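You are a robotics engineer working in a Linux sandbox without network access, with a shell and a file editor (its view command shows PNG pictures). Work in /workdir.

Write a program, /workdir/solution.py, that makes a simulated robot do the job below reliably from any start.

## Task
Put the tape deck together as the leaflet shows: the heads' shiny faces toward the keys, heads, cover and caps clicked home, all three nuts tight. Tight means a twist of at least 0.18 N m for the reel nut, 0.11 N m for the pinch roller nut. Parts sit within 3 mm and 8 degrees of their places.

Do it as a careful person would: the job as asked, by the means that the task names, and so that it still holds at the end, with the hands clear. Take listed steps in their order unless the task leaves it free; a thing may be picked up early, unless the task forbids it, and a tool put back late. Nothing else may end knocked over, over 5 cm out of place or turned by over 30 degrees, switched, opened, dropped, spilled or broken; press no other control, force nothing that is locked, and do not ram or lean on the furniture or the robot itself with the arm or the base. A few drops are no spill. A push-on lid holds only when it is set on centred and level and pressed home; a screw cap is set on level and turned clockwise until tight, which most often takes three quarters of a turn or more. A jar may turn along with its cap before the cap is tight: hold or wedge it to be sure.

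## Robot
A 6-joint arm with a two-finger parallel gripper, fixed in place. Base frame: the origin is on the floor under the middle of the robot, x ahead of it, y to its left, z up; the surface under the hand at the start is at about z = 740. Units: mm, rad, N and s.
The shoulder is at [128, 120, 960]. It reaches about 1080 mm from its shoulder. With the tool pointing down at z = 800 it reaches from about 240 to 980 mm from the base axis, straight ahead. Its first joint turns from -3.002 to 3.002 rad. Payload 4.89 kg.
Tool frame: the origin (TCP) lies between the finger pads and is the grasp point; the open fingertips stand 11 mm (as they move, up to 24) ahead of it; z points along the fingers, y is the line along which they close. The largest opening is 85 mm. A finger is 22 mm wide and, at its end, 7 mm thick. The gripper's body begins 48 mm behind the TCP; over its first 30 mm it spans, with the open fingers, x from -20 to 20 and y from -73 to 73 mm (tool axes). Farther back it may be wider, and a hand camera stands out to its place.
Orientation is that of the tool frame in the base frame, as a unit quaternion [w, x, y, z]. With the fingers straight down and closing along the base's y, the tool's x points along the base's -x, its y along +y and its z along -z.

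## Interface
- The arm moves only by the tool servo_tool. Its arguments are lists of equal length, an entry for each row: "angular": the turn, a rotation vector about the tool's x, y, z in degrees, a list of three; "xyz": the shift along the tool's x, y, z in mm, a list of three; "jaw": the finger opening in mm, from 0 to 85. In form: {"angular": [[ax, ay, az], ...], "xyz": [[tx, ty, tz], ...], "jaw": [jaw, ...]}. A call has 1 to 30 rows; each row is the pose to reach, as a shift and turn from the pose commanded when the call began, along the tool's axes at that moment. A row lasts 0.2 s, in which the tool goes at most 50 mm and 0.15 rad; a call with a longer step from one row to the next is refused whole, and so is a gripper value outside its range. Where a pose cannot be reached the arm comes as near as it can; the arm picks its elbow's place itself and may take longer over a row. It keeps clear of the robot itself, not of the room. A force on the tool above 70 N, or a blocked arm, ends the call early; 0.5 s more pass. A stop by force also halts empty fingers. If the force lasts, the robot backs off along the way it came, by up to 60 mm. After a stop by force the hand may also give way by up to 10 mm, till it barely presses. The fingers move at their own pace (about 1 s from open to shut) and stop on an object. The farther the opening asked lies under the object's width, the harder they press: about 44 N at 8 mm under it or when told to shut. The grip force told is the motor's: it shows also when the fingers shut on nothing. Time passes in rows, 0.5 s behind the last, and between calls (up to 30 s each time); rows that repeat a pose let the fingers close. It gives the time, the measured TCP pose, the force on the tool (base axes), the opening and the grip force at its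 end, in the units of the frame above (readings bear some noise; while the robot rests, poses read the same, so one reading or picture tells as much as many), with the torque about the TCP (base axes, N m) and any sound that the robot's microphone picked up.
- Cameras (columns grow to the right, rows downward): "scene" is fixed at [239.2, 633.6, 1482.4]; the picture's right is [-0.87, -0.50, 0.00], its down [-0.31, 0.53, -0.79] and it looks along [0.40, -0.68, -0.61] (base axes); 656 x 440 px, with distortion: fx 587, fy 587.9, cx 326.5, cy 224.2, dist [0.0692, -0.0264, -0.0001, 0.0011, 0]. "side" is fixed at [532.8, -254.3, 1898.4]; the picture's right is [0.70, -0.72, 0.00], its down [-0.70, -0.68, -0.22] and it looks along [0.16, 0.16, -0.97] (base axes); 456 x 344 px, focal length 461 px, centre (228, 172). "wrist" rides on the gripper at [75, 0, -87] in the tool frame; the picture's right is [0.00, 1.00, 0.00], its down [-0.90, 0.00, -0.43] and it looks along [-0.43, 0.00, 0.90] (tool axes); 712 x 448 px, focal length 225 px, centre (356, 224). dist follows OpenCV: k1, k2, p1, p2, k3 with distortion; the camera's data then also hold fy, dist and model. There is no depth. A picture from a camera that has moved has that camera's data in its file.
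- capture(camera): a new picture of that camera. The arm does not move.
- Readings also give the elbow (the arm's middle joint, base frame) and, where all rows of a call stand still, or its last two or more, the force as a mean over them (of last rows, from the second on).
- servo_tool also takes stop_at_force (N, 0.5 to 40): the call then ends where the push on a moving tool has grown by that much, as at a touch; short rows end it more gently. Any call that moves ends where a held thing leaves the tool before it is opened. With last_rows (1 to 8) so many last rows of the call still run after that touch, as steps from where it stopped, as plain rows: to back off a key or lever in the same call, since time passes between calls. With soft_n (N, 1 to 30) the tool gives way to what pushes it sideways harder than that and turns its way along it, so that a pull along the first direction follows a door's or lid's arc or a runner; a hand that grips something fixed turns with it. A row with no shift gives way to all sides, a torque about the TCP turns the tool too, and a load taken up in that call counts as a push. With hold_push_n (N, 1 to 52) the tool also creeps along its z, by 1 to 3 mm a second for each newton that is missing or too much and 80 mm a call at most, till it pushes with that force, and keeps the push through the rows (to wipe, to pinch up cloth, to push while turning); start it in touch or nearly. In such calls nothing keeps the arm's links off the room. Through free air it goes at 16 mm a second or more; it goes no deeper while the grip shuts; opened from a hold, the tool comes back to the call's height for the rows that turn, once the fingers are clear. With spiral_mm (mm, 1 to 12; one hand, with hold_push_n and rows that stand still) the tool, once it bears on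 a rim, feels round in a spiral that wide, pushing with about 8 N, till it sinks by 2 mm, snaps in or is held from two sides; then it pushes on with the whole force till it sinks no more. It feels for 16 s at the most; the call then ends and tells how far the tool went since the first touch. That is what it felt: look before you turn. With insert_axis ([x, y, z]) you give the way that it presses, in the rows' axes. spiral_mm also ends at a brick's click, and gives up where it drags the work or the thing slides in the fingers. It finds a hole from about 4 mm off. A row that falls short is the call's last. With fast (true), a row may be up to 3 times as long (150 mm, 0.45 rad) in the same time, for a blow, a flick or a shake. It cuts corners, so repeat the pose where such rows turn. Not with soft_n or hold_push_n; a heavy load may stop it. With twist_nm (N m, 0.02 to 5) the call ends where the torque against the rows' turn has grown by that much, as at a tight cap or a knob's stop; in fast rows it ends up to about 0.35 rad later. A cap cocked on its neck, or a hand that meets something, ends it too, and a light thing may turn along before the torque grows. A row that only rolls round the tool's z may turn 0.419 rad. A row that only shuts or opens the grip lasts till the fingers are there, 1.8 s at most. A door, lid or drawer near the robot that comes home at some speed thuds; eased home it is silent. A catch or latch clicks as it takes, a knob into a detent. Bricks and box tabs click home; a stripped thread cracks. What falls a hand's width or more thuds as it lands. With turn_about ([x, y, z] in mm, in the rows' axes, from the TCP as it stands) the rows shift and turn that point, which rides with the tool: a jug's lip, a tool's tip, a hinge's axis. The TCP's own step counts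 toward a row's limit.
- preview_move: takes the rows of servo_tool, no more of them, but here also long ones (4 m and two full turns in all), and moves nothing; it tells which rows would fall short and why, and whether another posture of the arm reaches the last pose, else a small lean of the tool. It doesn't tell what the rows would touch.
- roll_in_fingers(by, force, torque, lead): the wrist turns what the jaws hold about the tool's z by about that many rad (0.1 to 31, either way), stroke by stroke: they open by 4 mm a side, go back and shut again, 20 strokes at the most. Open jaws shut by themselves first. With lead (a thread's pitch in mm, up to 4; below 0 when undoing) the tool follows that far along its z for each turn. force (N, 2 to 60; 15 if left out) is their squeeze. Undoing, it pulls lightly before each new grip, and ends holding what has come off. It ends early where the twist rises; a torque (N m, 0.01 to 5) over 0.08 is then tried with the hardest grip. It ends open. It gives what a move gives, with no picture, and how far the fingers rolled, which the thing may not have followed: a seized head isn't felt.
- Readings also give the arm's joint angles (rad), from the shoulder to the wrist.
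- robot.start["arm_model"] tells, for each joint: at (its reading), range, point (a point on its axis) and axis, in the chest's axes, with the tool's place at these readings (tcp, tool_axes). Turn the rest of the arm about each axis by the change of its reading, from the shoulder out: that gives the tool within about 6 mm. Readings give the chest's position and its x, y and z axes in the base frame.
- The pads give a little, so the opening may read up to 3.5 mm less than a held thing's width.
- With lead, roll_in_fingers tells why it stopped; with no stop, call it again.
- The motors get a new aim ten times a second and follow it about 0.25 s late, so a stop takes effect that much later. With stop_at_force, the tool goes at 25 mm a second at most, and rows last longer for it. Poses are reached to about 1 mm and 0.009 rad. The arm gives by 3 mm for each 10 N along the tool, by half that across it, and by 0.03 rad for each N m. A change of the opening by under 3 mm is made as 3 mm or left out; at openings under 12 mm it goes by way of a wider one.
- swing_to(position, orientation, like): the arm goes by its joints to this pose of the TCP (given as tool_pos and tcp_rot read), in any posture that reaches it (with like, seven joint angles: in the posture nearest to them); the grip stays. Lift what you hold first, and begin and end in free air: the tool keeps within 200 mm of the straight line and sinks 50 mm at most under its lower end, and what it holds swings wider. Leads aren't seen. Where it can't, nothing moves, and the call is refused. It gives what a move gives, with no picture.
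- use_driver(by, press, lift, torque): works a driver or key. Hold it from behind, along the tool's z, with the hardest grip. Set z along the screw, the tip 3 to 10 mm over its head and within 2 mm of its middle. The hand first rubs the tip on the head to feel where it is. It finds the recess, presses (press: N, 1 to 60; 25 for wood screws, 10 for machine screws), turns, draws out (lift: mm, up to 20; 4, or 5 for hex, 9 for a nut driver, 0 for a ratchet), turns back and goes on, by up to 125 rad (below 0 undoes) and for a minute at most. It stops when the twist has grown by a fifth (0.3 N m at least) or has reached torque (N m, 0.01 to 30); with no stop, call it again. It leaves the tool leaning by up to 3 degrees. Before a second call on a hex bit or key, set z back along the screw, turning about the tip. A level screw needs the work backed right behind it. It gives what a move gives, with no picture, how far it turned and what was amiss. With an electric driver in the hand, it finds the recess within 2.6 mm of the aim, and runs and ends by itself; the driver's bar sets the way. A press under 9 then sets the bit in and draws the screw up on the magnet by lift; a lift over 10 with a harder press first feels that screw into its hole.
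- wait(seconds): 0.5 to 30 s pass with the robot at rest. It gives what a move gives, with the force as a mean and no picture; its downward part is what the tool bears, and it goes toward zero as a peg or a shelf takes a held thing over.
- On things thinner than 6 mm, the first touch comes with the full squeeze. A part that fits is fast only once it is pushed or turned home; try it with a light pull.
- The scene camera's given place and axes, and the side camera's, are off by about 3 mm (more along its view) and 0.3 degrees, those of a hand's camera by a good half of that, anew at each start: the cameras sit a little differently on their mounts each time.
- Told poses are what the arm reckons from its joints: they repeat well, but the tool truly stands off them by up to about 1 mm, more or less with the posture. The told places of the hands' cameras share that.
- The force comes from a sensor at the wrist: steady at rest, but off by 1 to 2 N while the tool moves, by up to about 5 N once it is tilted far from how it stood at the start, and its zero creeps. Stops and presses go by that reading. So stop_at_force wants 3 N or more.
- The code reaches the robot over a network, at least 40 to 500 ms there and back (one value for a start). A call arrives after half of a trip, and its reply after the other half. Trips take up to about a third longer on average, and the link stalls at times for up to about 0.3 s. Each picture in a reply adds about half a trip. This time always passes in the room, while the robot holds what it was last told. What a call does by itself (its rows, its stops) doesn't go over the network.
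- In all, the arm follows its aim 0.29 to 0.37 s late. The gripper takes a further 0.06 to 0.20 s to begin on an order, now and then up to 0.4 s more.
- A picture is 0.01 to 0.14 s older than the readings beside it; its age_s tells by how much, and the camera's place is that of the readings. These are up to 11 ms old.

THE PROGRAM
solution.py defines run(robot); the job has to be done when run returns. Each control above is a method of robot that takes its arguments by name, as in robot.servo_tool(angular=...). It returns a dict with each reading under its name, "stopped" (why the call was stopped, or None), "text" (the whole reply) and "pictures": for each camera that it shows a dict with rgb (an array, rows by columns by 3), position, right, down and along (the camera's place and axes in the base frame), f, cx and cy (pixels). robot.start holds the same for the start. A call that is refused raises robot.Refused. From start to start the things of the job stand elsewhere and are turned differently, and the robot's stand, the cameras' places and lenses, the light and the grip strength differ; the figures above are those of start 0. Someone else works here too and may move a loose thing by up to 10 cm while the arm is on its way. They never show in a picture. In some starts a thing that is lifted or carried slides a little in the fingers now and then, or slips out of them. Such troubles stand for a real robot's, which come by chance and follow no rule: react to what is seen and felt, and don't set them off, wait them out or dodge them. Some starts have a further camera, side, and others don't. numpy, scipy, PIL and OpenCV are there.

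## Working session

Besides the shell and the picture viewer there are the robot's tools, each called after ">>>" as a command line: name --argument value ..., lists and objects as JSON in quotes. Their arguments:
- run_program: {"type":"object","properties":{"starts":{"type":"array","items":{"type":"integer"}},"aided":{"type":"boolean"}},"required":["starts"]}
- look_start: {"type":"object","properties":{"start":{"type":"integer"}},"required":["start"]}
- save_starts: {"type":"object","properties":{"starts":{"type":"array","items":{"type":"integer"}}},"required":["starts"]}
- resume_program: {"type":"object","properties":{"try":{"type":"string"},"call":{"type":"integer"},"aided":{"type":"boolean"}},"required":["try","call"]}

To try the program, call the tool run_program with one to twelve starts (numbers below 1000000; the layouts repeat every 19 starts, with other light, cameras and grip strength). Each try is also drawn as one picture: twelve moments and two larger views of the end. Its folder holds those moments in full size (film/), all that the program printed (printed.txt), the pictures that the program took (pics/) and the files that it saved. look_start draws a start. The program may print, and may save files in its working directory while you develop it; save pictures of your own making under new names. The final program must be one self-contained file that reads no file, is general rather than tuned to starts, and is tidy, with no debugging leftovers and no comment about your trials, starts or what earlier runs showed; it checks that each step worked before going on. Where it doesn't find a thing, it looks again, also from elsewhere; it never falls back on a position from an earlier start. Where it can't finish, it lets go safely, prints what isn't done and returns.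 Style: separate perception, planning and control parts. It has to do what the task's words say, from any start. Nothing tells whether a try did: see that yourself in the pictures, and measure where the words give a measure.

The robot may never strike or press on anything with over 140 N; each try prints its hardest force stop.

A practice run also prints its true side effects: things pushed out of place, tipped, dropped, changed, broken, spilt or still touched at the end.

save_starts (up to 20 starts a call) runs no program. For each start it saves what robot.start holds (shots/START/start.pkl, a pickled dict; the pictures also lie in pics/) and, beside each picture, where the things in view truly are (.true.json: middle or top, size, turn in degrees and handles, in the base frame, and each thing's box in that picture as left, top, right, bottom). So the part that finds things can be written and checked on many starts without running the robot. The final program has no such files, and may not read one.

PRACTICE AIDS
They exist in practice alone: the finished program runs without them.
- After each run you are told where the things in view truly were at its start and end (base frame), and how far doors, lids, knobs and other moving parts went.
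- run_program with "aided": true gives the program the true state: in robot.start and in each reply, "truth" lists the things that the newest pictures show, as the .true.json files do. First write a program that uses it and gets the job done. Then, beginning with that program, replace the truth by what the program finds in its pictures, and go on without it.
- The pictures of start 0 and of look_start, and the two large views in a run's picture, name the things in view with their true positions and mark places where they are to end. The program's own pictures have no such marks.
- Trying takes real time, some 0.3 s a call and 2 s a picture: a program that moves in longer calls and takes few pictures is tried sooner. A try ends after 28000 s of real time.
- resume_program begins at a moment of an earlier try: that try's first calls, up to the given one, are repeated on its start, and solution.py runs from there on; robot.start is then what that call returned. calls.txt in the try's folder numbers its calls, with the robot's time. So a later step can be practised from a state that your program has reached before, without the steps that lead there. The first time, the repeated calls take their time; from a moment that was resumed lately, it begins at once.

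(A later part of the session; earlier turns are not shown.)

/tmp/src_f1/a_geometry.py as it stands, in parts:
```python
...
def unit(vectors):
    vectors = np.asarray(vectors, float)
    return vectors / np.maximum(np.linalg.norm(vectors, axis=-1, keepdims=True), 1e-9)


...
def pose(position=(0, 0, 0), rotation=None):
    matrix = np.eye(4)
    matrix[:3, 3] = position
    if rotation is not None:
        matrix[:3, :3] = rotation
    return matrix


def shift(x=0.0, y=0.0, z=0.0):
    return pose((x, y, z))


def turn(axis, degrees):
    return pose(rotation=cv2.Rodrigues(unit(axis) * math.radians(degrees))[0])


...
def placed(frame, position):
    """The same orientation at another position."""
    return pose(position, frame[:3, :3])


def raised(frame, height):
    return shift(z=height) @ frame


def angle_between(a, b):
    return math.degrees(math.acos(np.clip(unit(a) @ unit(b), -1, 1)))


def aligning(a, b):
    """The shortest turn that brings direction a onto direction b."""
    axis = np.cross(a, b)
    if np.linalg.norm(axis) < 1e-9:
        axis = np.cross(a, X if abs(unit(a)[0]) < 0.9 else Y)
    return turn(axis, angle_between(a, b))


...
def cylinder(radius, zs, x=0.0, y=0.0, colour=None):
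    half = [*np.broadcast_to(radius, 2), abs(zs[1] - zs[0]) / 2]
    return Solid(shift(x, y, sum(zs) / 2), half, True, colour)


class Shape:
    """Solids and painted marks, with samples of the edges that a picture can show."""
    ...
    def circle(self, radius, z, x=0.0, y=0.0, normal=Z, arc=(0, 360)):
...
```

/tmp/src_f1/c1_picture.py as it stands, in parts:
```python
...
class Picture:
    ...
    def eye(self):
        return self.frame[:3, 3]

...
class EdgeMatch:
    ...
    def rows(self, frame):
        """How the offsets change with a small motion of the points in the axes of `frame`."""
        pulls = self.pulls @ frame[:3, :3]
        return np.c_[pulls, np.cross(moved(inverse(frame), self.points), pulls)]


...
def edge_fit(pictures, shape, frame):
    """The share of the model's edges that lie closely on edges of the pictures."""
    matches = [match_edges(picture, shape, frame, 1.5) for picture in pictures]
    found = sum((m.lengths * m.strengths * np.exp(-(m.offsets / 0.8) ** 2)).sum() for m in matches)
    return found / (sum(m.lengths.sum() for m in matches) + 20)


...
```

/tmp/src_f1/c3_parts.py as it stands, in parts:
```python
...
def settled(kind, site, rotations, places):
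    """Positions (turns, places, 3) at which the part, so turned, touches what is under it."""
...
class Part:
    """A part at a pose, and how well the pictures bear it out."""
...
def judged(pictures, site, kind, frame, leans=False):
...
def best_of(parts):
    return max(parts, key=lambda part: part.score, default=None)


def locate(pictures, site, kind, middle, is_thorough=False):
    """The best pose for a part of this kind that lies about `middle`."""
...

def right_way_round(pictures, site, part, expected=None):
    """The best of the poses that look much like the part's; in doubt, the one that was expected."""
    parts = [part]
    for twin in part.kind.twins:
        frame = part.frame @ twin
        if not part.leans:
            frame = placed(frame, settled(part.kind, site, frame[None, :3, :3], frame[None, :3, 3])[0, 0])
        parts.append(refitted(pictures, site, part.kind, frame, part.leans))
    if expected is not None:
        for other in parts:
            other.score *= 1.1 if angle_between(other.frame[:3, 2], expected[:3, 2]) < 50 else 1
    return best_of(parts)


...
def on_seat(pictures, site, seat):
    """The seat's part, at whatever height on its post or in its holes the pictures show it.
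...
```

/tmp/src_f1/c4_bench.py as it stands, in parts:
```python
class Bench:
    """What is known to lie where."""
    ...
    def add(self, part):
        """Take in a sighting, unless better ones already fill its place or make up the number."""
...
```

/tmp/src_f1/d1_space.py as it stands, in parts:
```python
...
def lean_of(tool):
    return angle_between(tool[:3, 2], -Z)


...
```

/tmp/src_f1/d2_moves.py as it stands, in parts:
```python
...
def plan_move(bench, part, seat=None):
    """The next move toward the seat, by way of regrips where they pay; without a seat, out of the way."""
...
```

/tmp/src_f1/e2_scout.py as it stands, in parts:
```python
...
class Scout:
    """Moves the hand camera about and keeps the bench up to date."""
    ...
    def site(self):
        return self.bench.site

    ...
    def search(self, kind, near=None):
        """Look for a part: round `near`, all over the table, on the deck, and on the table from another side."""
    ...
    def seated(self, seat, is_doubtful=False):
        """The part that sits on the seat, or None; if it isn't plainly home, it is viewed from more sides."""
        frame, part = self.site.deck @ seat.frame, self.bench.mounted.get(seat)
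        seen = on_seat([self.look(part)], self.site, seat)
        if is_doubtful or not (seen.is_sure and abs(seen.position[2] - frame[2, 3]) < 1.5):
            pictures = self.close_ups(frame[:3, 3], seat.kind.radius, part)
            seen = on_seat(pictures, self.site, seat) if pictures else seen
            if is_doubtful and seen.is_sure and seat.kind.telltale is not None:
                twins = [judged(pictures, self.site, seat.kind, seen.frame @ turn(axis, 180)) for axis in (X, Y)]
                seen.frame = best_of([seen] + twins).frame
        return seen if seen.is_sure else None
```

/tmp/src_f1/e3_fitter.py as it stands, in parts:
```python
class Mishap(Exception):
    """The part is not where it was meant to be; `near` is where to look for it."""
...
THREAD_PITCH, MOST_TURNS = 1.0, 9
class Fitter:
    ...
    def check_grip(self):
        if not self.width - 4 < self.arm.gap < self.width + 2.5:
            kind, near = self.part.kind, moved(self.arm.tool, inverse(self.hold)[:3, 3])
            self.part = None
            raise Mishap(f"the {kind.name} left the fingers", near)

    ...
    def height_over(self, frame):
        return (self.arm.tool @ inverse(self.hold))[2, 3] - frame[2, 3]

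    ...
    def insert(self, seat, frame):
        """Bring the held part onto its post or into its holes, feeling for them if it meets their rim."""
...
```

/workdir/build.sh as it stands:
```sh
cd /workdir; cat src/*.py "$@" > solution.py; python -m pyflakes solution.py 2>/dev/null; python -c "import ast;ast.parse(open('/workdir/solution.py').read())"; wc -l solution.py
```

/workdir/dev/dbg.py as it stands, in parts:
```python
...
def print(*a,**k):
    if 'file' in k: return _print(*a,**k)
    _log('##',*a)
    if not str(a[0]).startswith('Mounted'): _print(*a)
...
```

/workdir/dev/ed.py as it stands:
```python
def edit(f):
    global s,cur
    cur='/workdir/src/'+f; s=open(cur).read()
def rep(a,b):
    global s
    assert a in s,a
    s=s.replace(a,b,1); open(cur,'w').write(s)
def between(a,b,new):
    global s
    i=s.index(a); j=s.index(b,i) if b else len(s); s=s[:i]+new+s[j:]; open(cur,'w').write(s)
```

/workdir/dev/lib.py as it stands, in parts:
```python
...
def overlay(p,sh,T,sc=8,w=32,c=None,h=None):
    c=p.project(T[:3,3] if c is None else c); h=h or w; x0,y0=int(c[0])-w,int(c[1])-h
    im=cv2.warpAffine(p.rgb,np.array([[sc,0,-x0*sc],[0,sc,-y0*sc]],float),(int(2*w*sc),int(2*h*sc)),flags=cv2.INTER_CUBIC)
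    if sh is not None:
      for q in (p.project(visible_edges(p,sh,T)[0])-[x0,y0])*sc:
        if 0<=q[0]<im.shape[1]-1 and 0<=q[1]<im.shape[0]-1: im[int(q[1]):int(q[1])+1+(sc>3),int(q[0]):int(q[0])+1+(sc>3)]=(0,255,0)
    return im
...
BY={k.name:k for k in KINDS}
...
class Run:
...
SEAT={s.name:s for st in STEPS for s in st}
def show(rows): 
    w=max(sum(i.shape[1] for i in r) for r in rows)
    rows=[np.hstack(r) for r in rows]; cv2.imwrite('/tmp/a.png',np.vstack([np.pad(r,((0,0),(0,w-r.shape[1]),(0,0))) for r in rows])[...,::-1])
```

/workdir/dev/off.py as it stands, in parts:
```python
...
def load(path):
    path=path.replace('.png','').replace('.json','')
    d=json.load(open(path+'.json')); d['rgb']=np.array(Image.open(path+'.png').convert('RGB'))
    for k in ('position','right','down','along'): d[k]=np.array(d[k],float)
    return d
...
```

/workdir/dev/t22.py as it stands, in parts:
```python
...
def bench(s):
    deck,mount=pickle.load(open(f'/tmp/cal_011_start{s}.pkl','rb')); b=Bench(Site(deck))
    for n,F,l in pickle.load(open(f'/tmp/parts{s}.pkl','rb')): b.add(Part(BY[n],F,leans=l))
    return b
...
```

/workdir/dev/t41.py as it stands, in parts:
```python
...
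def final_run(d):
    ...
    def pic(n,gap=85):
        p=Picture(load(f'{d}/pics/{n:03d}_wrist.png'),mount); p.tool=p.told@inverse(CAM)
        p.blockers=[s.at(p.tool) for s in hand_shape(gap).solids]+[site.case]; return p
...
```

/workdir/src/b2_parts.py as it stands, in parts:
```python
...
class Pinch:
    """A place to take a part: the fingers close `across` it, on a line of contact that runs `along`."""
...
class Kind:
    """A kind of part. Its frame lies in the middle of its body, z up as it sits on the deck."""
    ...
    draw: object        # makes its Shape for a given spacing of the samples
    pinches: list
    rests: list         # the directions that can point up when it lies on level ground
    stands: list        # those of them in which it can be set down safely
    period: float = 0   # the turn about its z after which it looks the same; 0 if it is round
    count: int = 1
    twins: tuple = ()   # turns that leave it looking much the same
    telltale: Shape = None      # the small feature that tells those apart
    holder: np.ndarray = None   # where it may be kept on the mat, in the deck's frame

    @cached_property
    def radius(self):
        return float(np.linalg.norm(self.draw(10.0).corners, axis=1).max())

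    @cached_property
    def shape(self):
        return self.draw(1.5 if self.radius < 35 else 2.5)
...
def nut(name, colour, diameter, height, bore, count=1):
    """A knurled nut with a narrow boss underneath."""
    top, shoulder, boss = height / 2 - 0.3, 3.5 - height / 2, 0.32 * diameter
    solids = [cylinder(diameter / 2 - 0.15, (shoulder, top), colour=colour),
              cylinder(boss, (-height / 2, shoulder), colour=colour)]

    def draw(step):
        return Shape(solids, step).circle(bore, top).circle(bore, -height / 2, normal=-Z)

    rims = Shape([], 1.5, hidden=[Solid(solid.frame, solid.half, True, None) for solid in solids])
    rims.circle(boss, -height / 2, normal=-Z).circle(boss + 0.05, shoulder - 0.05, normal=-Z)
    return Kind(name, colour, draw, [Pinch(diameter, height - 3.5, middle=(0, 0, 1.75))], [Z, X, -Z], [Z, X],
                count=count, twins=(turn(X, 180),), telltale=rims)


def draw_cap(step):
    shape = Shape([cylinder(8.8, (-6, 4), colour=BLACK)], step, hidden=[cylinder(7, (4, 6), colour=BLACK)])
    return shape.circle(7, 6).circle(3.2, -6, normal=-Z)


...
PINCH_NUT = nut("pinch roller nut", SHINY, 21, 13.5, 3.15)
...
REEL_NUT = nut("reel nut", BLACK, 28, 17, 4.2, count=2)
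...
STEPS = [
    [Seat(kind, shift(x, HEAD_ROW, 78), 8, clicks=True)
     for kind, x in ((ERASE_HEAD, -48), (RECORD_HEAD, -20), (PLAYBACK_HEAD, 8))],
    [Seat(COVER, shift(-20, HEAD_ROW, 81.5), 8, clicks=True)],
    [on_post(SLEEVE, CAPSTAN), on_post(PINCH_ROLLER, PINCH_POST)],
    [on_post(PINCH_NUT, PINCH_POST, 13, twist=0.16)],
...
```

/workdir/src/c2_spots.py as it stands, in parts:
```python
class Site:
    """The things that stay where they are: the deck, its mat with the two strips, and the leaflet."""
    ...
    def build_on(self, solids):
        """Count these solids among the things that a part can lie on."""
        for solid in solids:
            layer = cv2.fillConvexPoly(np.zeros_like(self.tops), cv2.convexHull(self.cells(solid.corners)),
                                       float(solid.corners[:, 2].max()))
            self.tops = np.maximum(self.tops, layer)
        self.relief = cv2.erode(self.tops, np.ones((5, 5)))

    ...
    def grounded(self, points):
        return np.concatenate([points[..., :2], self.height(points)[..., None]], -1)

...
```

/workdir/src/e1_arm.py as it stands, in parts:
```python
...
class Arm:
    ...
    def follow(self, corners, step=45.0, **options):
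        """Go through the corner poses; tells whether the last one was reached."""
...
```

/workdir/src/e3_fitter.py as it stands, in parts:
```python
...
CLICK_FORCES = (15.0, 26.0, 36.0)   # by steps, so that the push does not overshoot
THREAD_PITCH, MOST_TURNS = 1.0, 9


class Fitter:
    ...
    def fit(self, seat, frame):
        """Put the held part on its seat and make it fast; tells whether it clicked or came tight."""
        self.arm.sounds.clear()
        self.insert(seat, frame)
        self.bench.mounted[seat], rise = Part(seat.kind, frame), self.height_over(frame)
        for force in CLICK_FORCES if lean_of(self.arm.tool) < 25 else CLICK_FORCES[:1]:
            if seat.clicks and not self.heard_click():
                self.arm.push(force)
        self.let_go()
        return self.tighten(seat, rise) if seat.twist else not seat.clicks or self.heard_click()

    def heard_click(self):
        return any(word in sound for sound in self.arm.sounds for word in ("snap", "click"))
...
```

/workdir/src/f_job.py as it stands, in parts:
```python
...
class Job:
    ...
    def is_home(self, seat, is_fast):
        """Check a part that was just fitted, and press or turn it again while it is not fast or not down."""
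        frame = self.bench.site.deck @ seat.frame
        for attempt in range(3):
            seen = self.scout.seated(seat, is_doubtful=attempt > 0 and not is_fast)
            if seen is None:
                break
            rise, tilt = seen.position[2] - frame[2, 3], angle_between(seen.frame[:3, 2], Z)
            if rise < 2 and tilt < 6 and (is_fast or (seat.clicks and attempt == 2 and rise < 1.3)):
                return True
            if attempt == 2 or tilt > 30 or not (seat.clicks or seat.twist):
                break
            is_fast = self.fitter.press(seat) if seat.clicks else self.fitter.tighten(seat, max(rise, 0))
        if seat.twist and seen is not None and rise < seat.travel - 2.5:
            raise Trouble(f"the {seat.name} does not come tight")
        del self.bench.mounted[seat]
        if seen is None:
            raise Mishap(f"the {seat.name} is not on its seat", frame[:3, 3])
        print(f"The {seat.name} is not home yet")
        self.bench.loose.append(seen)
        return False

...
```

```bash
cd /workdir; cat > dev/t45.py <<'E'
exec(open('/workdir/dev/t41.py').read().split("if __name__")[0])
cases=pickle.load(open('/tmp/nutcases.pkl','rb')); rows=[]
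for name,ns,kn,T,leans in cases:
    if abs(T[2,2])>0.3: continue
    r=Run(name); ps=[r.pic(n) for n in ns]; site=ps[0].bench.site
    tl=BY[kn].telltale; row=[]
    for t in (None,tl):
        BY[kn].telltale=t
        p=right_way_round(ps,site,locate(ps,site,BY[kn],site.grounded(T[None,:3,3])[0]))
        print(name,t is None,p.position,p.frame[:3,2],T[:3,2],p.leans,p.score,p.edges,p.colour)
        row+=[overlay(q,BY[kn].shape,p.frame,sc=4,w=30) for q in ps]
    rows.append(row)
show(rows)
E
python3 dev/t45.py
```

```text
015_start46 True [ 532.19 -167.9   750.35] [-1. -0. -0.] [-1.  0. -0.] False 61.181857322421486 0.4542345725515896 0.19738884737934154
015_start46 False [ 536.28 -167.95  753.13] [-0.91  0.03 -0.42] [-1.  0. -0.] True 87.29488143078375 0.3033705598490847 0.3181105870557595
021_start122 True [ 534.06 -169.66  750.35] [-1.   -0.01 -0.  ] [-1.   -0.02 -0.  ] False 47.6025470638665 0.38015908858900443 0.3298727802601593
021_start122 False [ 538.02 -169.72  752.87] [-0.91  0.02 -0.42] [-1.   -0.02 -0.  ] True 87.0042629703841 0.2965153854358778 0.4159597384134257
024_start122 True [ 534.21 -169.72  750.35] [-1.    0.01 -0.  ] [-1.   -0.01 -0.  ] False 64.38707668912622 0.4267819813840071 0.34261212037922883
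024_start122 False [ 538.06 -169.68  753.06] [-0.91  0.01 -0.42] [-1.   -0.01 -0.  ] True 94.65315160540291 0.30184803133812615 0.39883340520350613
```

View /tmp/a.png

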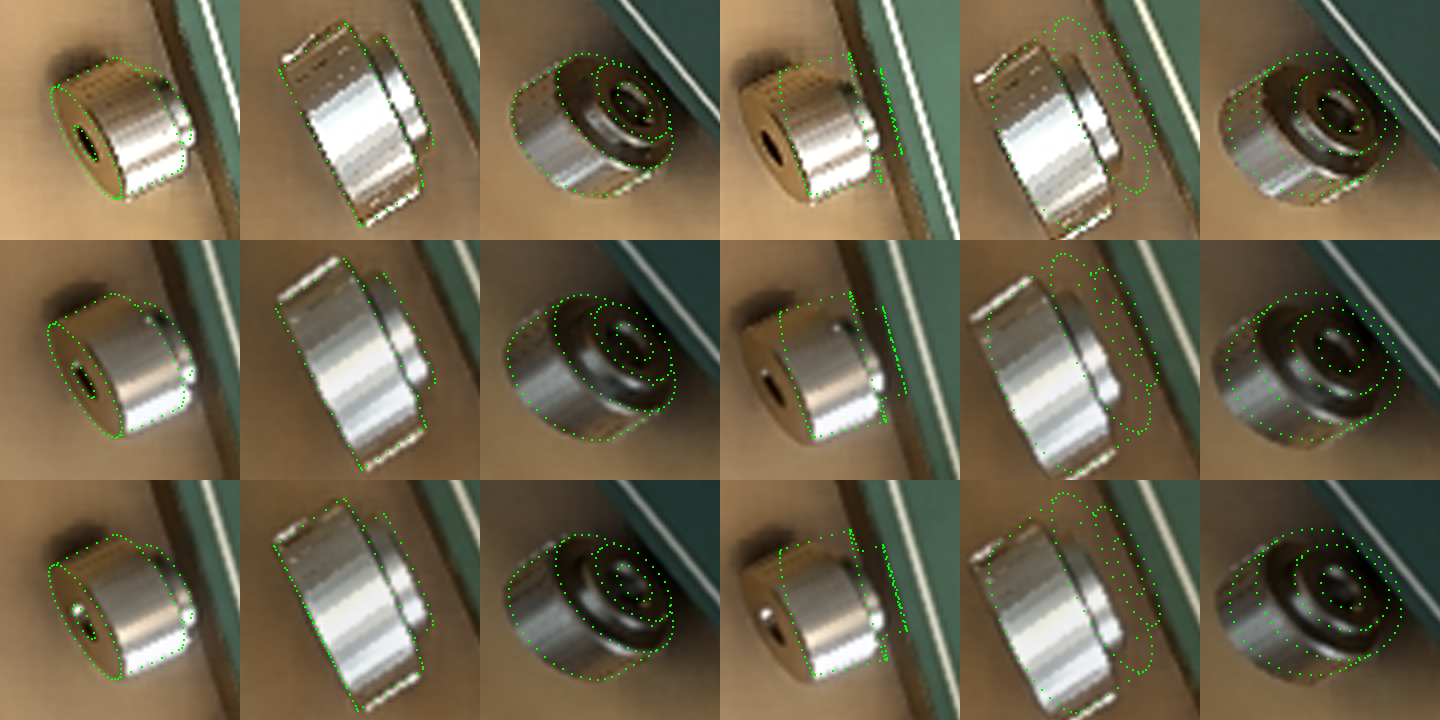

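```bash
cd /workdir; python3 - <<'E'
import glob,re,numpy as np
out={}
for f in sorted(glob.glob('runs/0[12]*/log.txt')):
    cur=None;last=None;n=0
    for l in open(f):
        if 'PLAN' in l:
            m=re.search(r'-> (.*?) up\[',l); cur=m.group(1) if m else None; last=None
        elif cur and 'nut' in cur and ('lower' in l or ('push' in l and ' at ' in l)):
            last=(('L' if 'lower' in l else 'P'),float(l.rsplit('[',1)[1].strip(' ]\n').split()[2]))
        elif cur and 'nut' in cur and 'roll ' in l and last:
            out.setdefault(cur.replace('left ','').replace('right ',''),[]).append(last); last=None
for k,v in out.items(): print(k,len(v),sorted(round(x[1],1) for x in v if x[0]=='L'),'spiral',[x[1] for x in v if x[0]=='P'])
E
python3 - <<'E'
import json,numpy as np
for n in (758,764,818):
    print(n,json.load(open(f'/workdir/runs/025_start1001/pics/{n}_wrist.json'))['position'])
E
grep -n "reel nut" -A22 runs/024_start161/log.txt | tail -32 | cut -c1-200
```

```text
pinch roller nut 33 [5.3, 5.4, 5.6, 5.6, 5.8, 5.8, 5.9, 5.9, 5.9, 6.0, 6.0, 6.1, 6.1, 6.2, 6.2, 6.2, 6.3, 6.3, 6.3, 6.3, 6.5, 6.6, 6.8, 6.8, 6.9, 6.9, 7.1, 7.4, 7.9] spiral [7.8, 8.1, 6.9, 7.5]
reel nut 56 [5.8, 5.8, 5.9, 5.9, 6.1, 6.2, 6.2, 6.2, 6.5, 6.5, 6.5, 6.7, 6.7, 6.8, 6.8, 6.9, 7.0, 7.1, 7.1, 7.1, 7.1, 7.2, 7.3, 7.4, 7.5, 7.5, 7.5, 7.5, 7.5, 7.6, 7.6, 7.7, 7.7, 7.8, 7.8, 8.1, 8.2, 8.2, 8.4, 8.7] spiral [9.0, 6.7, 4.3, 6.1, 5.3, 5.5, 3.5, 5.8, 5.6, 5.9, 5.6, 5.6, 6.1, 5.4, 5.6, 9.6]
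758 [561.5, -112.7, 888.4]
764 [788.0, -118.4, 971.0]
818 [793.0, 30.4, 982.6]
234:541 PLAN reel nut [703.9 374.8 757.5] up[ 0.  0. 10.] s146 e0.49 c0.72 -> left reel nut up[-0. -0.  1.] lean 0>0 tip[ 0.   0.  -4.2] cost 2.0 cpu 140
235:545   there True reel nut [703.6 374.9 757.5] up[ 0.  0. 10.] s178 e0.61 c0.65 pic 143 err[ 0.9 -0.2  0.5] tilt0
236-548   took gap 28.0
237-550   inhand [1.1 0.2 1.3] 1 e0.63 c0.01 pic 144 err[ 0.9 -0.   1.5] tilt1
238-550   deck [ 0.3 -0. ]
239-552   t 1418.1 [737.  101.8 867.6] F [ 0.5 -0.7  0.2] gap 28.0  r 10: the force on the tool changed by as much as was asked  
240-552   lower [-0.2  0.1  7.6]
241-585   t 1627.7 [737.4 102.4 864.6] F [ 0.6 -0.4  0.1] gap 41.7  the twist at the wrist rose to the torque asked for  1.431
242-585   roll True [737.4 102.4 864.6] 1.431 3 1627.7
243-587   on_seat 1 [-0.2  0.1  0.2] e0.61 c0.00 pic 145 err[1.2 0.2 1.7] tilt0
244:587 ## Mounted: left reel nut
245:587 PLAN reel nut [ 560.8 -378.6  754.3] up[0. 6. 8.] s153 e0.69 c0.48 leans -> [ 496.6 -370.3  748.5] up[0. 0. 1.] lean 25>15 tip[-1.   0.  -2.1] cost 8.2 cpu 143
246:590   there True reel nut [ 561.  -379.4  754.3] up[0. 6. 8.] s174 e0.68 c0.42 pic 146 err[1.8 1.4 1.3] tilt37
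247-593   took gap 27.7
248-595   inhand [-0.1 -0.8 -0.1] 0 e0.69 c0.72 pic 147 err[1.5 0.  1.3] tilt4
249-595   deck [0. 0.]
250-597   t 1651.2 [ 501.2 -369.4  771.5] F [ 0.8 -0.5  0.8] gap 27.7  r 13: the force on the tool changed by as much as was asked  
251-597   lower [-0.2  0.1  1.7]
252:606 add reel nut [ 495.9 -369.9  748.5] up[ 0.  0. 10.] s173 e0.60 c0.55 True
253:606 PLAN reel nut [ 495.9 -369.9  748.5] up[ 0.  0. 10.] s173 e0.60 c0.55 -> right reel nut up[-0. -0.  1.] lean 0>0 tip[ 0.   0.  -4.2] cost 2.0 cpu 144
254:609   there True reel nut [ 495.9 -369.7  748.5] up[ 0.  0. 10.] s207 e0.67 c0.78 pic 151 err[1.9 0.1 0.5] tilt0
255-612   took gap 27.2
256-615   inhand [0.8 0.2 0.3] 2 e0.68 c0.05 pic 152 err[0.9 0.1 0.8] tilt1
257-615   deck [ 0.2 -0.3]
258-617   t 1687.0 [737.5 -42.8 867.7] F [ 0.7 -0.5 -0.3] gap 27.7  r 10: the force on the tool changed by as much as was asked  
259-617   lower [-0.1  0.   7. ]
260-650   t 1898.3 [737.6 -41.4 865. ] F [ 1.  -0.8 -0.5] gap 41.7  the twist at the wrist rose to the torque asked for  1.972
261-650   roll True [737.6 -41.4 865. ] 1.972 3 1898.3
262-652   on_seat 1 [-0.1  0.2 -0. ] e0.54 c0.15 pic 153 err[1.4 0.1 1.5] tilt0
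263:652 ## Mounted: right reel nut
264-653 ## The tape deck is together.
265-653 cpu 145.146754473 MB 532 sim 1902.0
```

```bash
cd /workdir; cat > /tmp/e.py <<'E'
exec(open('/workdir/dev/ed.py').read())
edit('b2_parts.py')
between('''    top, shoulder, boss =''','''def draw_cap''','''    top, shoulder, boss = height / 2 - 0.3, 3.5 - height / 2, 0.32 * diameter
    solids = [cylinder(diameter / 2 - 0.15, (shoulder, top), colour=colour),
              cylinder(boss, (-height / 2, shoulder), colour=colour)]

    def draw(step):
        return Shape(solids, step).circle(bore, top).circle(bore, -height / 2, normal=-Z)

    rims = Shape([], 1.5, hidden=solids).circle(boss, -height / 2, normal=-Z).circle(boss + 0.05, shoulder, normal=-Z)
    return Kind(name, colour, draw, [Pinch(diameter, height - 3.5, middle=(0, 0, 1.75))], [Z, X, -Z], [Z, X],
                count=count, twins=(turn(X, 180),), underside=rims)


''')
rep('''    holder: np.ndarray = None ''','''    underside: Shape = None     # faint edges that show only when it lies upside down
    holder: np.ndarray = None ''')
edit('c3_parts.py')
rep('''    if expected is not None:
        for other in parts:
            other.score *= 1.1 if angle_between(other.frame[:3, 2], expected[:3, 2]) < 50 else 1
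    return best_of(parts)
''','''    if expected is not None:
        for other in parts:
            other.score *= 1.1 if angle_between(other.frame[:3, 2], expected[:3, 2]) < 50 else 1
    return likeliest_twin(pictures, parts)
''')
rep('''def right_way_round(''','''def likeliest_twin(pictures, parts):
    def weight(part):
        return part.score * (1 + (edge_fit(pictures, part.kind.underside, part.frame) if part.kind.underside else 0))

    return max(parts, key=weight)


def right_way_round(''')
edit('e2_scout.py')
rep('''            if is_doubtful and seen.is_sure and seat.kind.telltale is not None:''','''            if is_doubtful and seen.is_sure and (seat.kind.telltale or seat.kind.underside):''')
rep('''best_of([seen] + twins).frame''','''likeliest_twin(pictures, [seen] + twins).frame''')
edit('e3_fitter.py')
rep('''        self.insert(seat, frame)
        self.bench.mounted[seat], rise = Part(seat.kind, frame), self.height_over(frame)
''','''        self.insert(seat, frame)
        rise = self.height_over(frame)
        if seat.twist and rise < LEAST_THREAD:
            self.hold = turn(X, 180) @ self.hold
            self.arm.follow([raised(self.arm.tool, seat.travel + 12)], step=6)
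            self.check_grip()
            raise Mishap(f"the {seat.name} slides past its thread, so it is upside down")
        self.bench.mounted[seat] = Part(seat.kind, frame)
''')
rep('''THREAD_PITCH, MOST_TURNS = 1.0, 9
''','''THREAD_PITCH, MOST_TURNS = 1.0, 9
LEAST_THREAD = 2.0                  # a nut that is the right way up stops higher than this above its seat
''')
edit('f_job.py')
rep('''        if seat.twist and seen is not None and rise < seat.travel - 2.5:''','''        if seat.twist and seen is not None and rise < seat.travel - 2.5 and tilt < 90:''')
E
python3 /tmp/e.py; cat dev/t40.py; grep -n "class Shape" -B1 -A3 src/a_geometry.py; cat src/c4_bench.py
```

```text
exec(open('/workdir/dev/t14.py').read().split("if __name__")[0])
for d in sys.argv[1:]:
    r=Run(d); b=r.bench(r.states[0]); print('run',d,flush=True); simulate(b)
187-
188:class Shape:
189-    """Solids and painted marks, with samples of the edges that a picture can show."""
190-
191-    def __init__(self, solids, step=2.0, hidden=()):


class Bench:
    """What is known to lie where."""

    def __init__(self, site):
        self.site = site
        self.loose = []     # parts that are still to be mounted
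        self.mounted = {}   # for each seat, the part on it
        self.clutter = []   # spots that hold something else, or have not been looked at closely
        self.failed_grips = []   # tool poses at which taking a part went wrong
        self.empty_places = []   # where the fingers shut on nothing

    def parts(self, *without):
        return [part for part in (*self.loose, *self.mounted.values()) if part not in without]

    def space(self, *without):
        solids = [solid for thing in self.parts(*without) + self.clutter for solid in thing.solids]
        return Space([ROBOT_BODY, *self.site.solids, *solids], TABLE_HEIGHT)

    def of_kind(self, kind):
        return [part for part in self.loose if part.kind is kind]

    def wanted(self, kind):
        """How many parts of a kind are still to be mounted."""
        return kind.count - sum(seat.kind is kind for seat in self.mounted)

    def missing(self):
        return [kind for kind in KINDS if len(self.of_kind(kind)) < self.wanted(kind)]

    def add(self, part):
        """Take in a sighting, unless better ones already fill its place or make up the number."""
        rivals = [other for other in self.loose if overlap(part, other) or overlap(other, part)]
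        is_mirage = sum(np.linalg.norm(place - part.position) < 8 for place in self.empty_places) > 2
        if is_mirage or any(rival.score > part.score for rival in rivals):
            return
        self.loose = [other for other in self.loose if other not in rivals] + [part]
        for surplus in sorted(self.of_kind(part.kind), key=lambda other: -other.score)[self.wanted(part.kind):]:
            self.loose.remove(surplus)

    def forget(self, part):
        self.loose = [other for other in self.loose if other is not part]
```

```bash
cd /workdir; cat dev/t14.py | head -50; cat > dev/t46.py <<'E'
exec(open('/workdir/dev/t41.py').read().split("if __name__")[0])
site,pic=final_run('025_start1001')
def chain(site,kind,seatname,T,upto):
    b=Bench(Site(site.deck,site.white))
    for st in STEPS:
        for s in st:
            if s.name==seatname: break
            b.mounted[s]=Part(s.kind,site.deck@s.frame); b.site.build_on(b.mounted[s].solids)
        else: continue
        break
    p=Part(kind,T); b.loose=[p]; out=[]
    for i in range(5):
        t0=time.process_time(); m=plan_move(b,p,SEAT[seatname])
        if m is None: out.append('NONE'); break
        out.append(f'{m.end.seat.name if m.end.seat else m.end.frame[:3,3].round()} up{m.end.frame[2,:3].round(2)} lean {lean_of(m.start.frame@m.hold):.0f}>{lean_of(m.end.frame@m.hold):.0f} c{m.cost:.0f} {time.process_time()-t0:.0f}s')
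        if m.end.seat: break
        F=m.end.frame; up=max(kind.rests+[-X,Y,-Y],key=lambda u:u@F[2,:3]); 
        if abs(F[2,2])<0.5: F=pose(F[:3,3])@aligning(F[:3,2],unit(F[:3,2]*[1,1,0]))@pose(rotation=F[:3,:3])
        else: F=pose(F[:3,3])@aligning(F[:3,2],Z*np.sign(F[2,2]))@pose(rotation=F[:3,:3])
        p.frame=placed(F,settled(kind,b.site,F[None,:3,:3],F[None,:3,3])[0,0])
    print(kind.name,T[:3,3].round(),*out,sep='\n    ')
chain(site,REEL_NUT,'right reel nut',shift(485,-109.7,748.5)@turn(X,180),0)
chain(site,REEL_NUT,'right reel nut',site.deck@SEAT['right reel nut'].frame@turn(X,180),0)
chain(site,REEL_NUT,'left reel nut',site.deck@SEAT['left reel nut'].frame@turn(X,180),0)
chain(site,PINCH_NUT,'pinch roller nut',shift(485,-109.7,746.7)@turn(X,180),0)
chain(site,PINCH_NUT,'pinch roller nut',site.deck@SEAT['pinch roller nut'].frame@turn(X,180),0)
for ns,m in (((751,753,755),[485,-109.7,740]),((732,734,736),[585,-124,747])):
    ps=[pic(n) for n in ns]; p=right_way_round(ps,site,locate(ps,site,REEL_NUT,np.array(m,float)),np.eye(4)); print(p.position,p.frame[2,2],p.score)
for ns in ((821,823,825),(878,880,882),(934,936,938)):
    ps=[pic(n) for n in ns]; seen=on_seat(ps,site,SEAT['right reel nut']); tw=[seen]+[judged(ps,site,REEL_NUT,seen.frame@turn(a,180)) for a in (X,Y)]
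    print(seen.is_sure,[(round(p.score),round(edge_fit(ps,REEL_NUT.underside,p.frame),2)) for p in tw],likeliest_twin(ps,tw).frame[2,2])
E
python3 dev/t46.py
```

```text
exec(open('/workdir/dev/lib.py').read())
def simulate(b,verbose=False):
    for step in STEPS:
        todo=[s for s in step if s not in b.mounted]; n=0
        while todo:
            seat=most_urgent(b,todo); ps=b.of_kind(seat.kind); t0=time.time(); n+=1
            m=ps and n<12 and plan_move(b,ps[0],seat)
            if not m:
                if ps: print('  ',seat.name,'NONE'); b.forget(ps[0])
                todo.remove(seat); b.mounted[seat]=Part(seat.kind,b.site.deck@seat.frame); continue
            part=ps[0]; i=[i for i,h in enumerate(m.start.grips.holds) if np.array_equal(h,m.hold)][0]
            if m.cost>5 or verbose: print('  ',seat.name,f'{lean_of(m.start.frame@m.hold):.0f}>{lean_of(m.end.frame@m.hold):.0f} w{m.width:.0f} g{m.start.gap(i):.1f},{m.end.gap(i):.1f} d{m.end.drops[i]:.1f} c{m.cost:.1f}','SEAT' if m.end.seat else m.end.frame[2,:3].round(1),f'{time.time()-t0:.0f}s',flush=True)
            b.forget(part)
            if m.end.seat: todo.remove(seat); b.mounted[seat]=Part(seat.kind,m.end.frame)
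            else:
                up=m.end.frame[2,:3]; k=np.round(up); F=m.end.frame@aligning(k,up); F[2,3]=b.site.height(F[None,:3,3])[0]-(part.kind.rough.corners@k).min(); b.loose.insert(0,Part(part.kind,F))
if __name__=='__main__':
  for s in map(int,sys.argv[1:]):
    deck,mount=pickle.load(open(f'/tmp/cal_011_start{s}.pkl','rb')); b=Bench(Site(deck))
    for n,F,l in pickle.load(open(f'/tmp/parts{s}.pkl','rb')): b.add(Part(BY[n],F,leans=l))
    print('start',s); simulate(b)
reel nut
    [ 485. -110.  748.]
    [ 485. -111.  755.] up[ 0.98  0.   -0.17] lean 35>45 c26 2s
    [ 485. -111.  751.] up[0.42 0.   0.91] lean 30>35 c12 0s
    right reel nut up[0. 0. 1.] lean 0>0 c2 0s
reel nut
    [787. -43. 842.]
    [485. -71. 755.] up[ 0.98  0.   -0.17] lean 35>45 c26 4s
    [485. -71. 751.] up[0.42 0.   0.91] lean 30>35 c12 0s
    right reel nut up[0. 0. 1.] lean 0>0 c2 0s
reel nut
    [787. 101. 841.]
    [485. 109. 755.] up[ 0.98  0.   -0.17] lean 35>45 c26 4s
    [485. 109. 751.] up[0.42 0.   0.91] lean 30>35 c12 0s
    left reel nut up[0. 0. 1.] lean 0>0 c2 0s
pinch roller nut
    [ 485. -110.  747.]
    [ 485. -111.  751.] up[ 0.98  0.   -0.17] lean 20>60 c34 3s
    [ 485. -111.  749.] up[0.42 0.   0.91] lean 35>30 c15 5s
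    pinch roller nut up[ 0. -0.  1.] lean 0>0 c2 0s
pinch roller nut
    [663. -45. 831.]
    [485. -71. 751.] up[ 0.98  0.   -0.17] lean 20>60 c34 3s
    [485. -71. 749.] up[0.42 0.   0.91] lean 35>30 c15 4s
    pinch roller nut up[ 0. -0.  1.] lean 0>0 c2 0s
[ 485.01 -109.77  748.2 ] -0.999999996472745 167.0719982064375
[ 581.72 -119.65  754.  ] -0.9384629327809734 188.11866739401782
True [(136, np.float64(0.0)), (50, np.float64(0.24)), (50, np.float64(0.24))] 0.999628404296084
True [(135, np.float64(0.0)), (59, np.float64(0.27)), (57, np.float64(0.27))] 0.9994416769881238
True [(129, np.float64(0.0)), (47, np.float64(0.21)), (47, np.float64(0.21))] 0.9997417618360085
```

```bash
cd /workdir; cat > /tmp/e.py <<'E'
exec(open('/workdir/dev/ed.py').read())
edit('e2_scout.py')
rep('''(seat.kind.telltale or seat.kind.underside):''','''seat.kind.telltale is not None:''')
rep('''likeliest_twin(pictures, [seen] + twins).frame''','''best_of([seen] + twins).frame''')
edit('f_job.py')
rep(''' and tilt < 90:''',''':''')
edit('c3_parts.py')
between('def likeliest_twin','def right_way_round','')
rep('''    if expected is not None:
        for other in parts:
            other.score *= 1.1 if angle_between(other.frame[:3, 2], expected[:3, 2]) < 50 else 1
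    return likeliest_twin(pictures, parts)
''','''    for other in parts:
        if part.kind.underside is not None:
            other.score *= 1 + edge_fit(pictures, part.kind.underside, other.frame)
        if expected is not None and angle_between(other.frame[:3, 2], expected[:3, 2]) < 50:
            other.score *= 1.1
    return best_of(parts)
''')
E
python3 /tmp/e.py; diff -r /tmp/src_f1 src; python3 - <<'E'
import pickle,numpy as np
deck,mount,white=pickle.load(open('/tmp/cal_025_start1001.pkl','rb'))
open('/workdir/dev/res1001.py','w').write(f'''
_sinit=Scout.__init__
def _si(self,arm):
    if arm.robot.start['time_s']<100: return _sinit(self,arm)
    self.arm=arm; self.bench=Bench(Site(np.array({deck.tolist()}),np.array({white.tolist()},np.float32))); arm.mount=np.array({mount.tolist()})
Scout.__init__=_si
def _HOOK(job):
    if job.arm.robot.start['time_s']<100: return
    b=job.bench
    for seat in [s for st in STEPS for s in st][:-1]:
        b.mounted[seat]=Part(seat.kind,b.site.deck@seat.frame); job.done.append(seat); b.site.build_on(b.mounted[seat].solids)
    job.scout.set_up=lambda: b.add(Part(REEL_NUT,shift(485.05,-109.7,748.5),150))
''')
E
sh build.sh dev/dbg.py dev/res1001.py
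```

```text
diff -r /tmp/src_f1/b2_parts.py src/b2_parts.py
26a27
>     underside: Shape = None     # faint edges that show only when it lies upside down
68c69,71
<     top, shoulder = height / 2 - 0.3, 3.5 - height / 2
---
>     top, shoulder, boss = height / 2 - 0.3, 3.5 - height / 2, 0.32 * diameter
>     solids = [cylinder(diameter / 2 - 0.15, (shoulder, top), colour=colour),
>               cylinder(boss, (-height / 2, shoulder), colour=colour)]
71,72d73
<         solids = [cylinder(diameter / 2 - 0.15, (shoulder, top), colour=colour),
<                   cylinder(bore + 3.5, (-height / 2, shoulder), colour=colour)]
74a76
>     rims = Shape([], 1.5, hidden=solids).circle(boss, -height / 2, normal=-Z).circle(boss + 0.05, shoulder, normal=-Z)
76c78
<                 count=count, twins=(turn(X, 180),))
---
>                 count=count, twins=(turn(X, 180),), underside=rims)
diff -r /tmp/src_f1/c3_parts.py src/c3_parts.py
205,207c205,209
<     if expected is not None:
<         for other in parts:
<             other.score *= 1.1 if angle_between(other.frame[:3, 2], expected[:3, 2]) < 50 else 1
---
>     for other in parts:
>         if part.kind.underside is not None:
>             other.score *= 1 + edge_fit(pictures, part.kind.underside, other.frame)
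>         if expected is not None and angle_between(other.frame[:3, 2], expected[:3, 2]) < 50:
>             other.score *= 1.1
diff -r /tmp/src_f1/e3_fitter.py src/e3_fitter.py
12a13
> LEAST_THREAD = 2.0                  # a nut that is the right way up stops higher than this above its seat
142c143,149
<         self.bench.mounted[seat], rise = Part(seat.kind, frame), self.height_over(frame)
---
>         rise = self.height_over(frame)
>         if seat.twist and rise < LEAST_THREAD:
>             self.hold = turn(X, 180) @ self.hold
>             self.arm.follow([raised(self.arm.tool, seat.travel + 12)], step=6)
>             self.check_grip()
>             raise Mishap(f"the {seat.name} slides past its thread, so it is upside down")
>         self.bench.mounted[seat] = Part(seat.kind, frame)
2488 solution.py
```

>>> resume_program --try "025_start1001" --call 695

```text
start 1001: the program ran to its end; ended at 2283 s after 111 calls; force stops 0; side effects: none; picture: runs/026_start1001/film.png
truly, at the start (base frame, mm): reel platter middle [767.0, 252.0, 754.0], turned -90.0 degrees; supply reel middle [863.0, 352.0, 755.0], turned -90.0 degrees; guide roller middle [604.0, 388.0, 756.0], turned 100.0 degrees; reel platter middle [767.0, -192.0, 754.0], turned -90.0 degrees; take-up reel middle [863.0, -292.0, 755.0], turned -90.0 degrees; guide roller middle [571.0, -71.0, 747.0], turned 139.0 degrees; capstan sleeve middle [496.0, 310.0, 750.0], turned 88.0 degrees; pinch roller middle [586.0, -352.0, 751.0], turned 122.0 degrees; reel nut middle [753.0, 375.0, 757.0], turned -90.0 degrees; roller cap middle [655.0, 208.0, 755.0], turned -148.0 degrees; reel nut middle [518.0, -148.0, 748.0], turned 94.0 degrees; roller cap middle [674.0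, -397.0, 746.0], turned -175.0 degrees; erase head middle [543.0, 361.0, 748.0], turned -46.0 degrees; record head middle [554.0, 161.0, 748.0], turned -135.0 degrees; playback head middle [594.0, 216.0, 757.0], turned 168.0 degrees; head cover middle [581.0, -252.0, 756.0], turned 94.0 degrees
truly, at the end (base frame, mm): reel platter middle [787.0, 101.0, 815.0], turned 120.0 degrees; supply reel middle [787.0, 101.0, 826.0], turned 90.0 degrees; guide roller middle [686.0, -96.0, 817.0], turned -63.0 degrees; reel platter middle [788.0, -42.0, 815.0], turned 89.0 degrees; take-up reel middle [788.0, -43.0, 826.0], turned -90.0 degrees; guide roller middle [686.0, 155.0, 817.0], turned 53.0 degrees; capstan sleeve middle [690.0, -36.0, 820.0], turned 147.0 degrees; pinch roller middle [664.0, -45.0, 816.0], turned -68.0 degrees; reel nut middle [787.0, 101.0, 840.0], turned 163.0 degrees; roller cap middle [685.0, 155.0, 831.0], turned 32.0 degrees; reel nut middle [787.0, -43.0, 840.0], turned 131.0 degrees; roller cap middle [685.0, -97.0, 831.0], turned -12.0 degrees; erase head middle [682.0, 77.0, 822.0], turned -90.0 degrees; record head middle [682.0, 49.0, 823.0], turned -90.0 degrees; playback head middle [682.0, 21.0, 823.0], turned -90.0 degrees; head cover middle [682.0, 49.0, 826.0], turned 90.0 degrees
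Again: the right reel nut slides past its thread, so it is upside down
The tape deck is together.
```

```bash
cd /workdir; cut -c1-190 runs/026_start1001/log.txt; sh build.sh; md5sum solution.py; uptime; nproc
```

```text
0 add reel nut [ 485.1 -109.7  748.5] up[ 0.  0. 10.] s150 e0.00 c0.00 True
0 PLAN reel nut [ 485.1 -109.7  748.5] up[ 0.  0. 10.] s150 e0.00 c0.00 -> right reel nut up[0. 0. 1.] lean 0>0 tip[ 0.   0.  -4.2] cost 2.0 cpu 3
3   there True reel nut [ 485.9 -109.8  748.5] up[ 0. -0. 10.] s157 e0.50 c0.74 pic 1 
6   took gap 28.1
9   inhand [ 0.5  0.  -1.6] 1 e0.51 c0.06 pic 2 
9   deck [ 0.5 -0.3]
11   lower [ 0.5  0.3 -1.3]
12 ## Again: the right reel nut slides past its thread, so it is upside down
14   inhand [ 0.4 -0.5  2.8] -1 e0.44 c0.66 pic 3 
14   deck [0. 0.]
16   t 1949.9 [ 484.3 -110.1  768.4] F [ 0.5 -0.4  1.2] gap 28.1  r 14: the force on the tool changed by as much as was asked  
16   lower [0.2 0.1 1.5]
25 add reel nut [ 485.7 -110.9  748.2] up[ -0.   0. -10.] s237 e0.44 c0.71 True
25 PLAN reel nut [ 485.7 -110.9  748.2] up[ -0.   0. -10.] s237 e0.44 c0.71 -> [ 485.  -110.7  755.1] up[ 1.  0. -0.] lean 25>55 tip[0.  0.  1.8] cost 26.6 cpu 6
28   there True reel nut [ 485.  -113.   748.2] up[  0.   0. -10.] s255 e0.70 c0.75 pic 7 
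31   took gap 27.6
33   inhand [ 0.6 -0.6  0.5] 0 e0.59 c0.70 pic 8 
33   deck [0. 0.]
35   lower [-0.1 -0.  -0.3]
45 add reel nut [ 485.8 -107.3  753.9] up[10.  0. -0.] s220 e0.52 c0.63 True
45 PLAN reel nut [ 485.8 -107.3  753.9] up[10.  0. -0.] s220 e0.52 c0.63 -> [ 485.  -110.7  751.5] up[0. 0. 1.] lean 30>35 tip[-3.5  0.  -0.2] cost 11.9 cpu 8
48   there True reel nut [ 485.7 -107.6  753.9] up[10.  0. -0.] s160 e0.67 c0.77 pic 12 
51   took gap 27.6
53   inhand [ 0.9 -0.6  0.5] -1 e0.68 c0.72 pic 13 
53   deck [0. 0.]
55   t 2027.4 [ 489.  -100.6  769.8] F [ 1.2 -1.   1.8] gap 27.6  r 13: the force on the tool changed by as much as was asked  
55   lower [-0.3  0.6  1.6]
64 add reel nut [ 487.  -105.9  748.5] up[ 0.  0. 10.] s157 e0.46 c0.74 True
64 PLAN reel nut [ 487.  -105.9  748.5] up[ 0.  0. 10.] s157 e0.46 c0.74 -> right reel nut up[0. 0. 1.] lean 0>0 tip[ 0.   0.  -4.2] cost 2.0 cpu 9
67   there True reel nut [ 486.3 -105.6  748.5] up[ 0.  0. 10.] s210 e0.70 c0.72 pic 17 
70   took gap 27.6
73   inhand [0.2 0.3 0.5] 1 e0.54 c0.03 pic 18 
73   deck [ 0.4 -0.6]
75   t 2066.8 [787.1 -43.6 867.7] F [ 1.3 -0.5  1.2] gap 27.6  r 11: the force on the tool changed by as much as was asked  
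75   lower [-0.1  0.5  7. ]
108   t 2279.2 [787.2 -42.3 864.2] F [ 0.9 -0.5  0.6] gap 41.5  the twist at the wrist rose to the torque asked for  1.431
108   roll True [787.2 -42.3 864.2] 1.431 3 2279.2
110   on_seat 1 [-0.1  0.1  0.3] e0.56 c0.14 pic 19 
110 ## Mounted: right reel nut
111 ## The tape deck is together.
111 cpu 10.606058516 MB 284 sim 2283.2
2404 solution.py
9929fdeeba306cc931e401e3ee911e5a  solution.py
 06:26:54 up 17:43,  0 users,  load average: 0.23, 0.07, 0.02
2
```

View /workdir/runs/026_start1001/film.png

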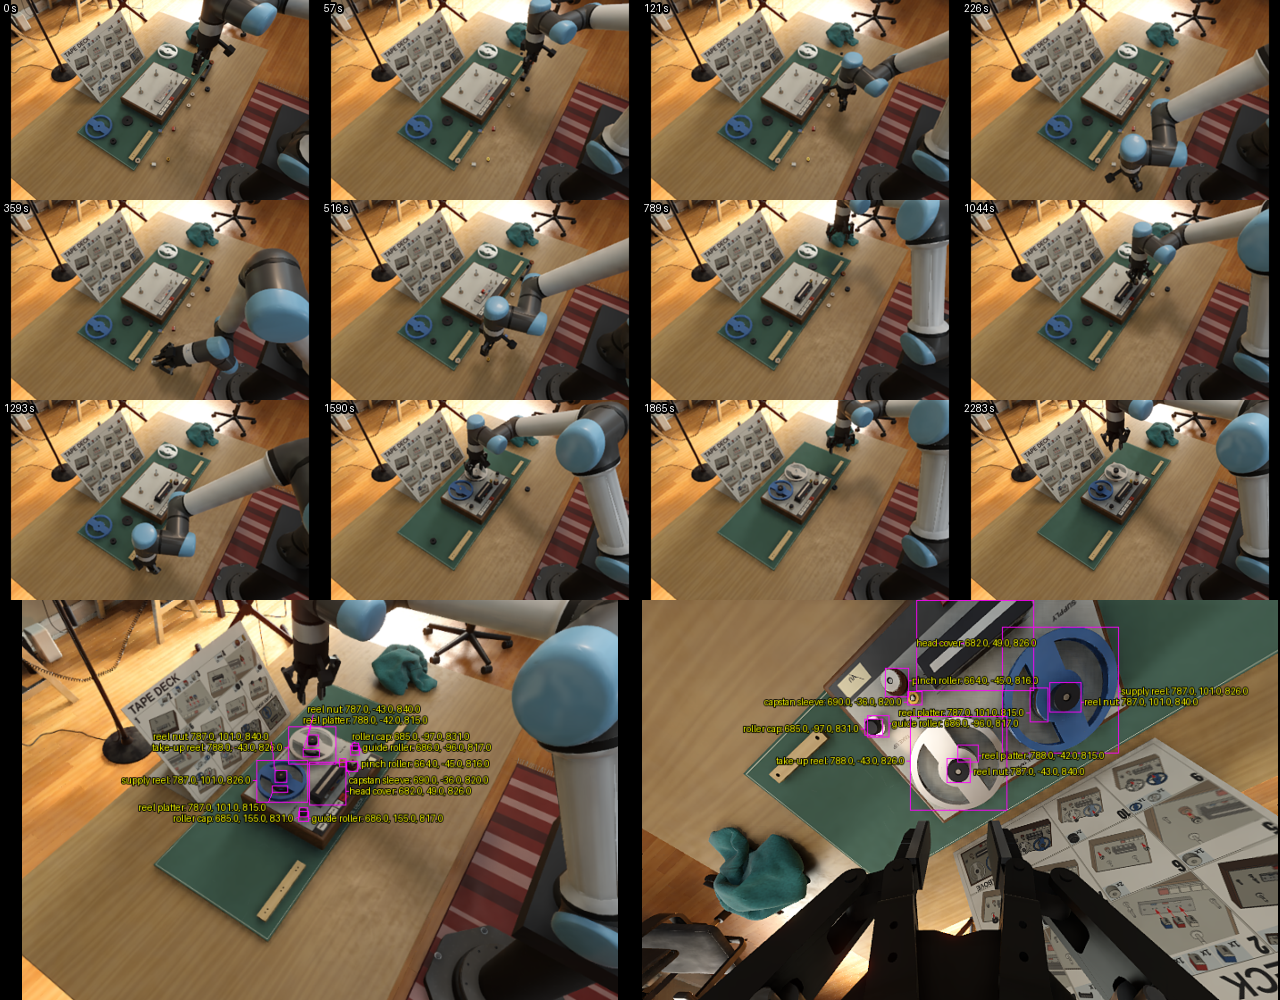

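```bash
cd /workdir; for d in runs/02[0-6]*; do echo "$d $(stat -c '%y' $d/solution.py | cut -c12-19) $(stat -c '%y' $d/film.png | cut -c12-19) pics $(ls $d/pics | grep -c png) $(stat -c '%y' $d/pics/$(ls $d/pics | grep png | head -1) | cut -c12-19) $(stat -c '%y' $d/pics/$(ls $d/pics | grep png| tail -1) | cut -c12-19) $(tail -1 $d/calls.txt)"; done
```

```text
runs/020_start105 22:33:19 00:00:00 pics 92 00:00:00 00:00:00 233 510.2 s servo_tool
runs/020_start114 22:32:27 00:00:00 pics 158 00:00:00 00:00:00 614 1739.2 s servo_tool
runs/020_start121 22:32:29 00:00:00 pics 168 00:00:00 00:00:00 665 1863.5 s servo_tool
runs/020_start127 22:32:31 00:00:00 pics 163 00:00:00 00:00:00 647 1887.2 s servo_tool
runs/020_start29 22:32:30 00:00:00 pics 148 00:00:00 00:00:00 402 896.7 s servo_tool
runs/021_start105 23:46:11 00:00:00 pics 168 00:00:00 00:00:00 660 1874.4 s servo_tool
runs/021_start116 23:45:19 00:00:00 pics 207 00:00:00 00:00:00 780 2102.6 s servo_tool
runs/021_start122 23:45:19 00:00:00 pics 155 00:00:00 00:00:00 456 782.3 s servo_tool
runs/021_start125 23:45:19 00:00:00 pics 146 00:00:00 00:00:00 599 1928.4 s servo_tool
runs/021_start131 23:45:18 00:00:00 pics 159 00:00:00 00:00:00 625 1803.5 s servo_tool
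runs/021_start138 23:46:13 00:00:00 pics 237 00:00:00 00:00:00 823 2221.7 s servo_tool
runs/022_start122 01:11:43 00:00:00 pics 3 00:00:00 00:00:00 24 1.3 s preview_move
runs/023_start122 01:12:54 00:00:00 pics 3 00:00:00 00:00:00 350 19.3 s preview_move
runs/024_start122 01:24:04 00:00:00 pics 162 00:00:00 00:00:00 653 1734.0 s servo_tool
runs/024_start153 01:24:04 00:00:00 pics 160 00:00:00 00:00:00 646 1763.2 s servo_tool
runs/024_start155 01:25:11 00:00:00 pics 164 00:00:00 00:00:00 646 1787.7 s servo_tool
runs/024_start156 01:24:04 00:00:00 pics 171 00:00:00 00:00:00 687 1840.7 s servo_tool
runs/024_start158 01:25:12 00:00:00 pics 215 00:00:00 00:00:00 774 1939.6 s servo_tool
runs/024_start161 01:24:03 00:00:00 pics 156 00:00:00 00:00:00 653 1902.0 s servo_tool
runs/025_start1000 02:59:29 00:00:00 pics 169 00:00:00 00:00:00 672 1894.7 s servo_tool
runs/025_start1001 02:58:40 00:00:00 pics 200 00:00:00 00:00:00 871 2894.0 s servo_tool
runs/025_start1002 02:59:31 00:00:00 pics 164 00:00:00 00:00:00 646 1724.3 s servo_tool
runs/025_start1003 02:58:37 00:00:00 pics 163 00:00:00 00:00:00 643 1790.1 s servo_tool
runs/025_start1004 02:58:39 00:00:00 pics 169 00:00:00 00:00:00 649 1963.6 s servo_tool
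runs/025_start1005 02:58:41 00:00:00 pics 159 00:00:00 00:00:00 636 1754.6 s servo_tool
runs/026_start1001 05:07:38 00:00:00 pics 20 00:00:00 00:00:00 806 2283.2 s servo_tool
```

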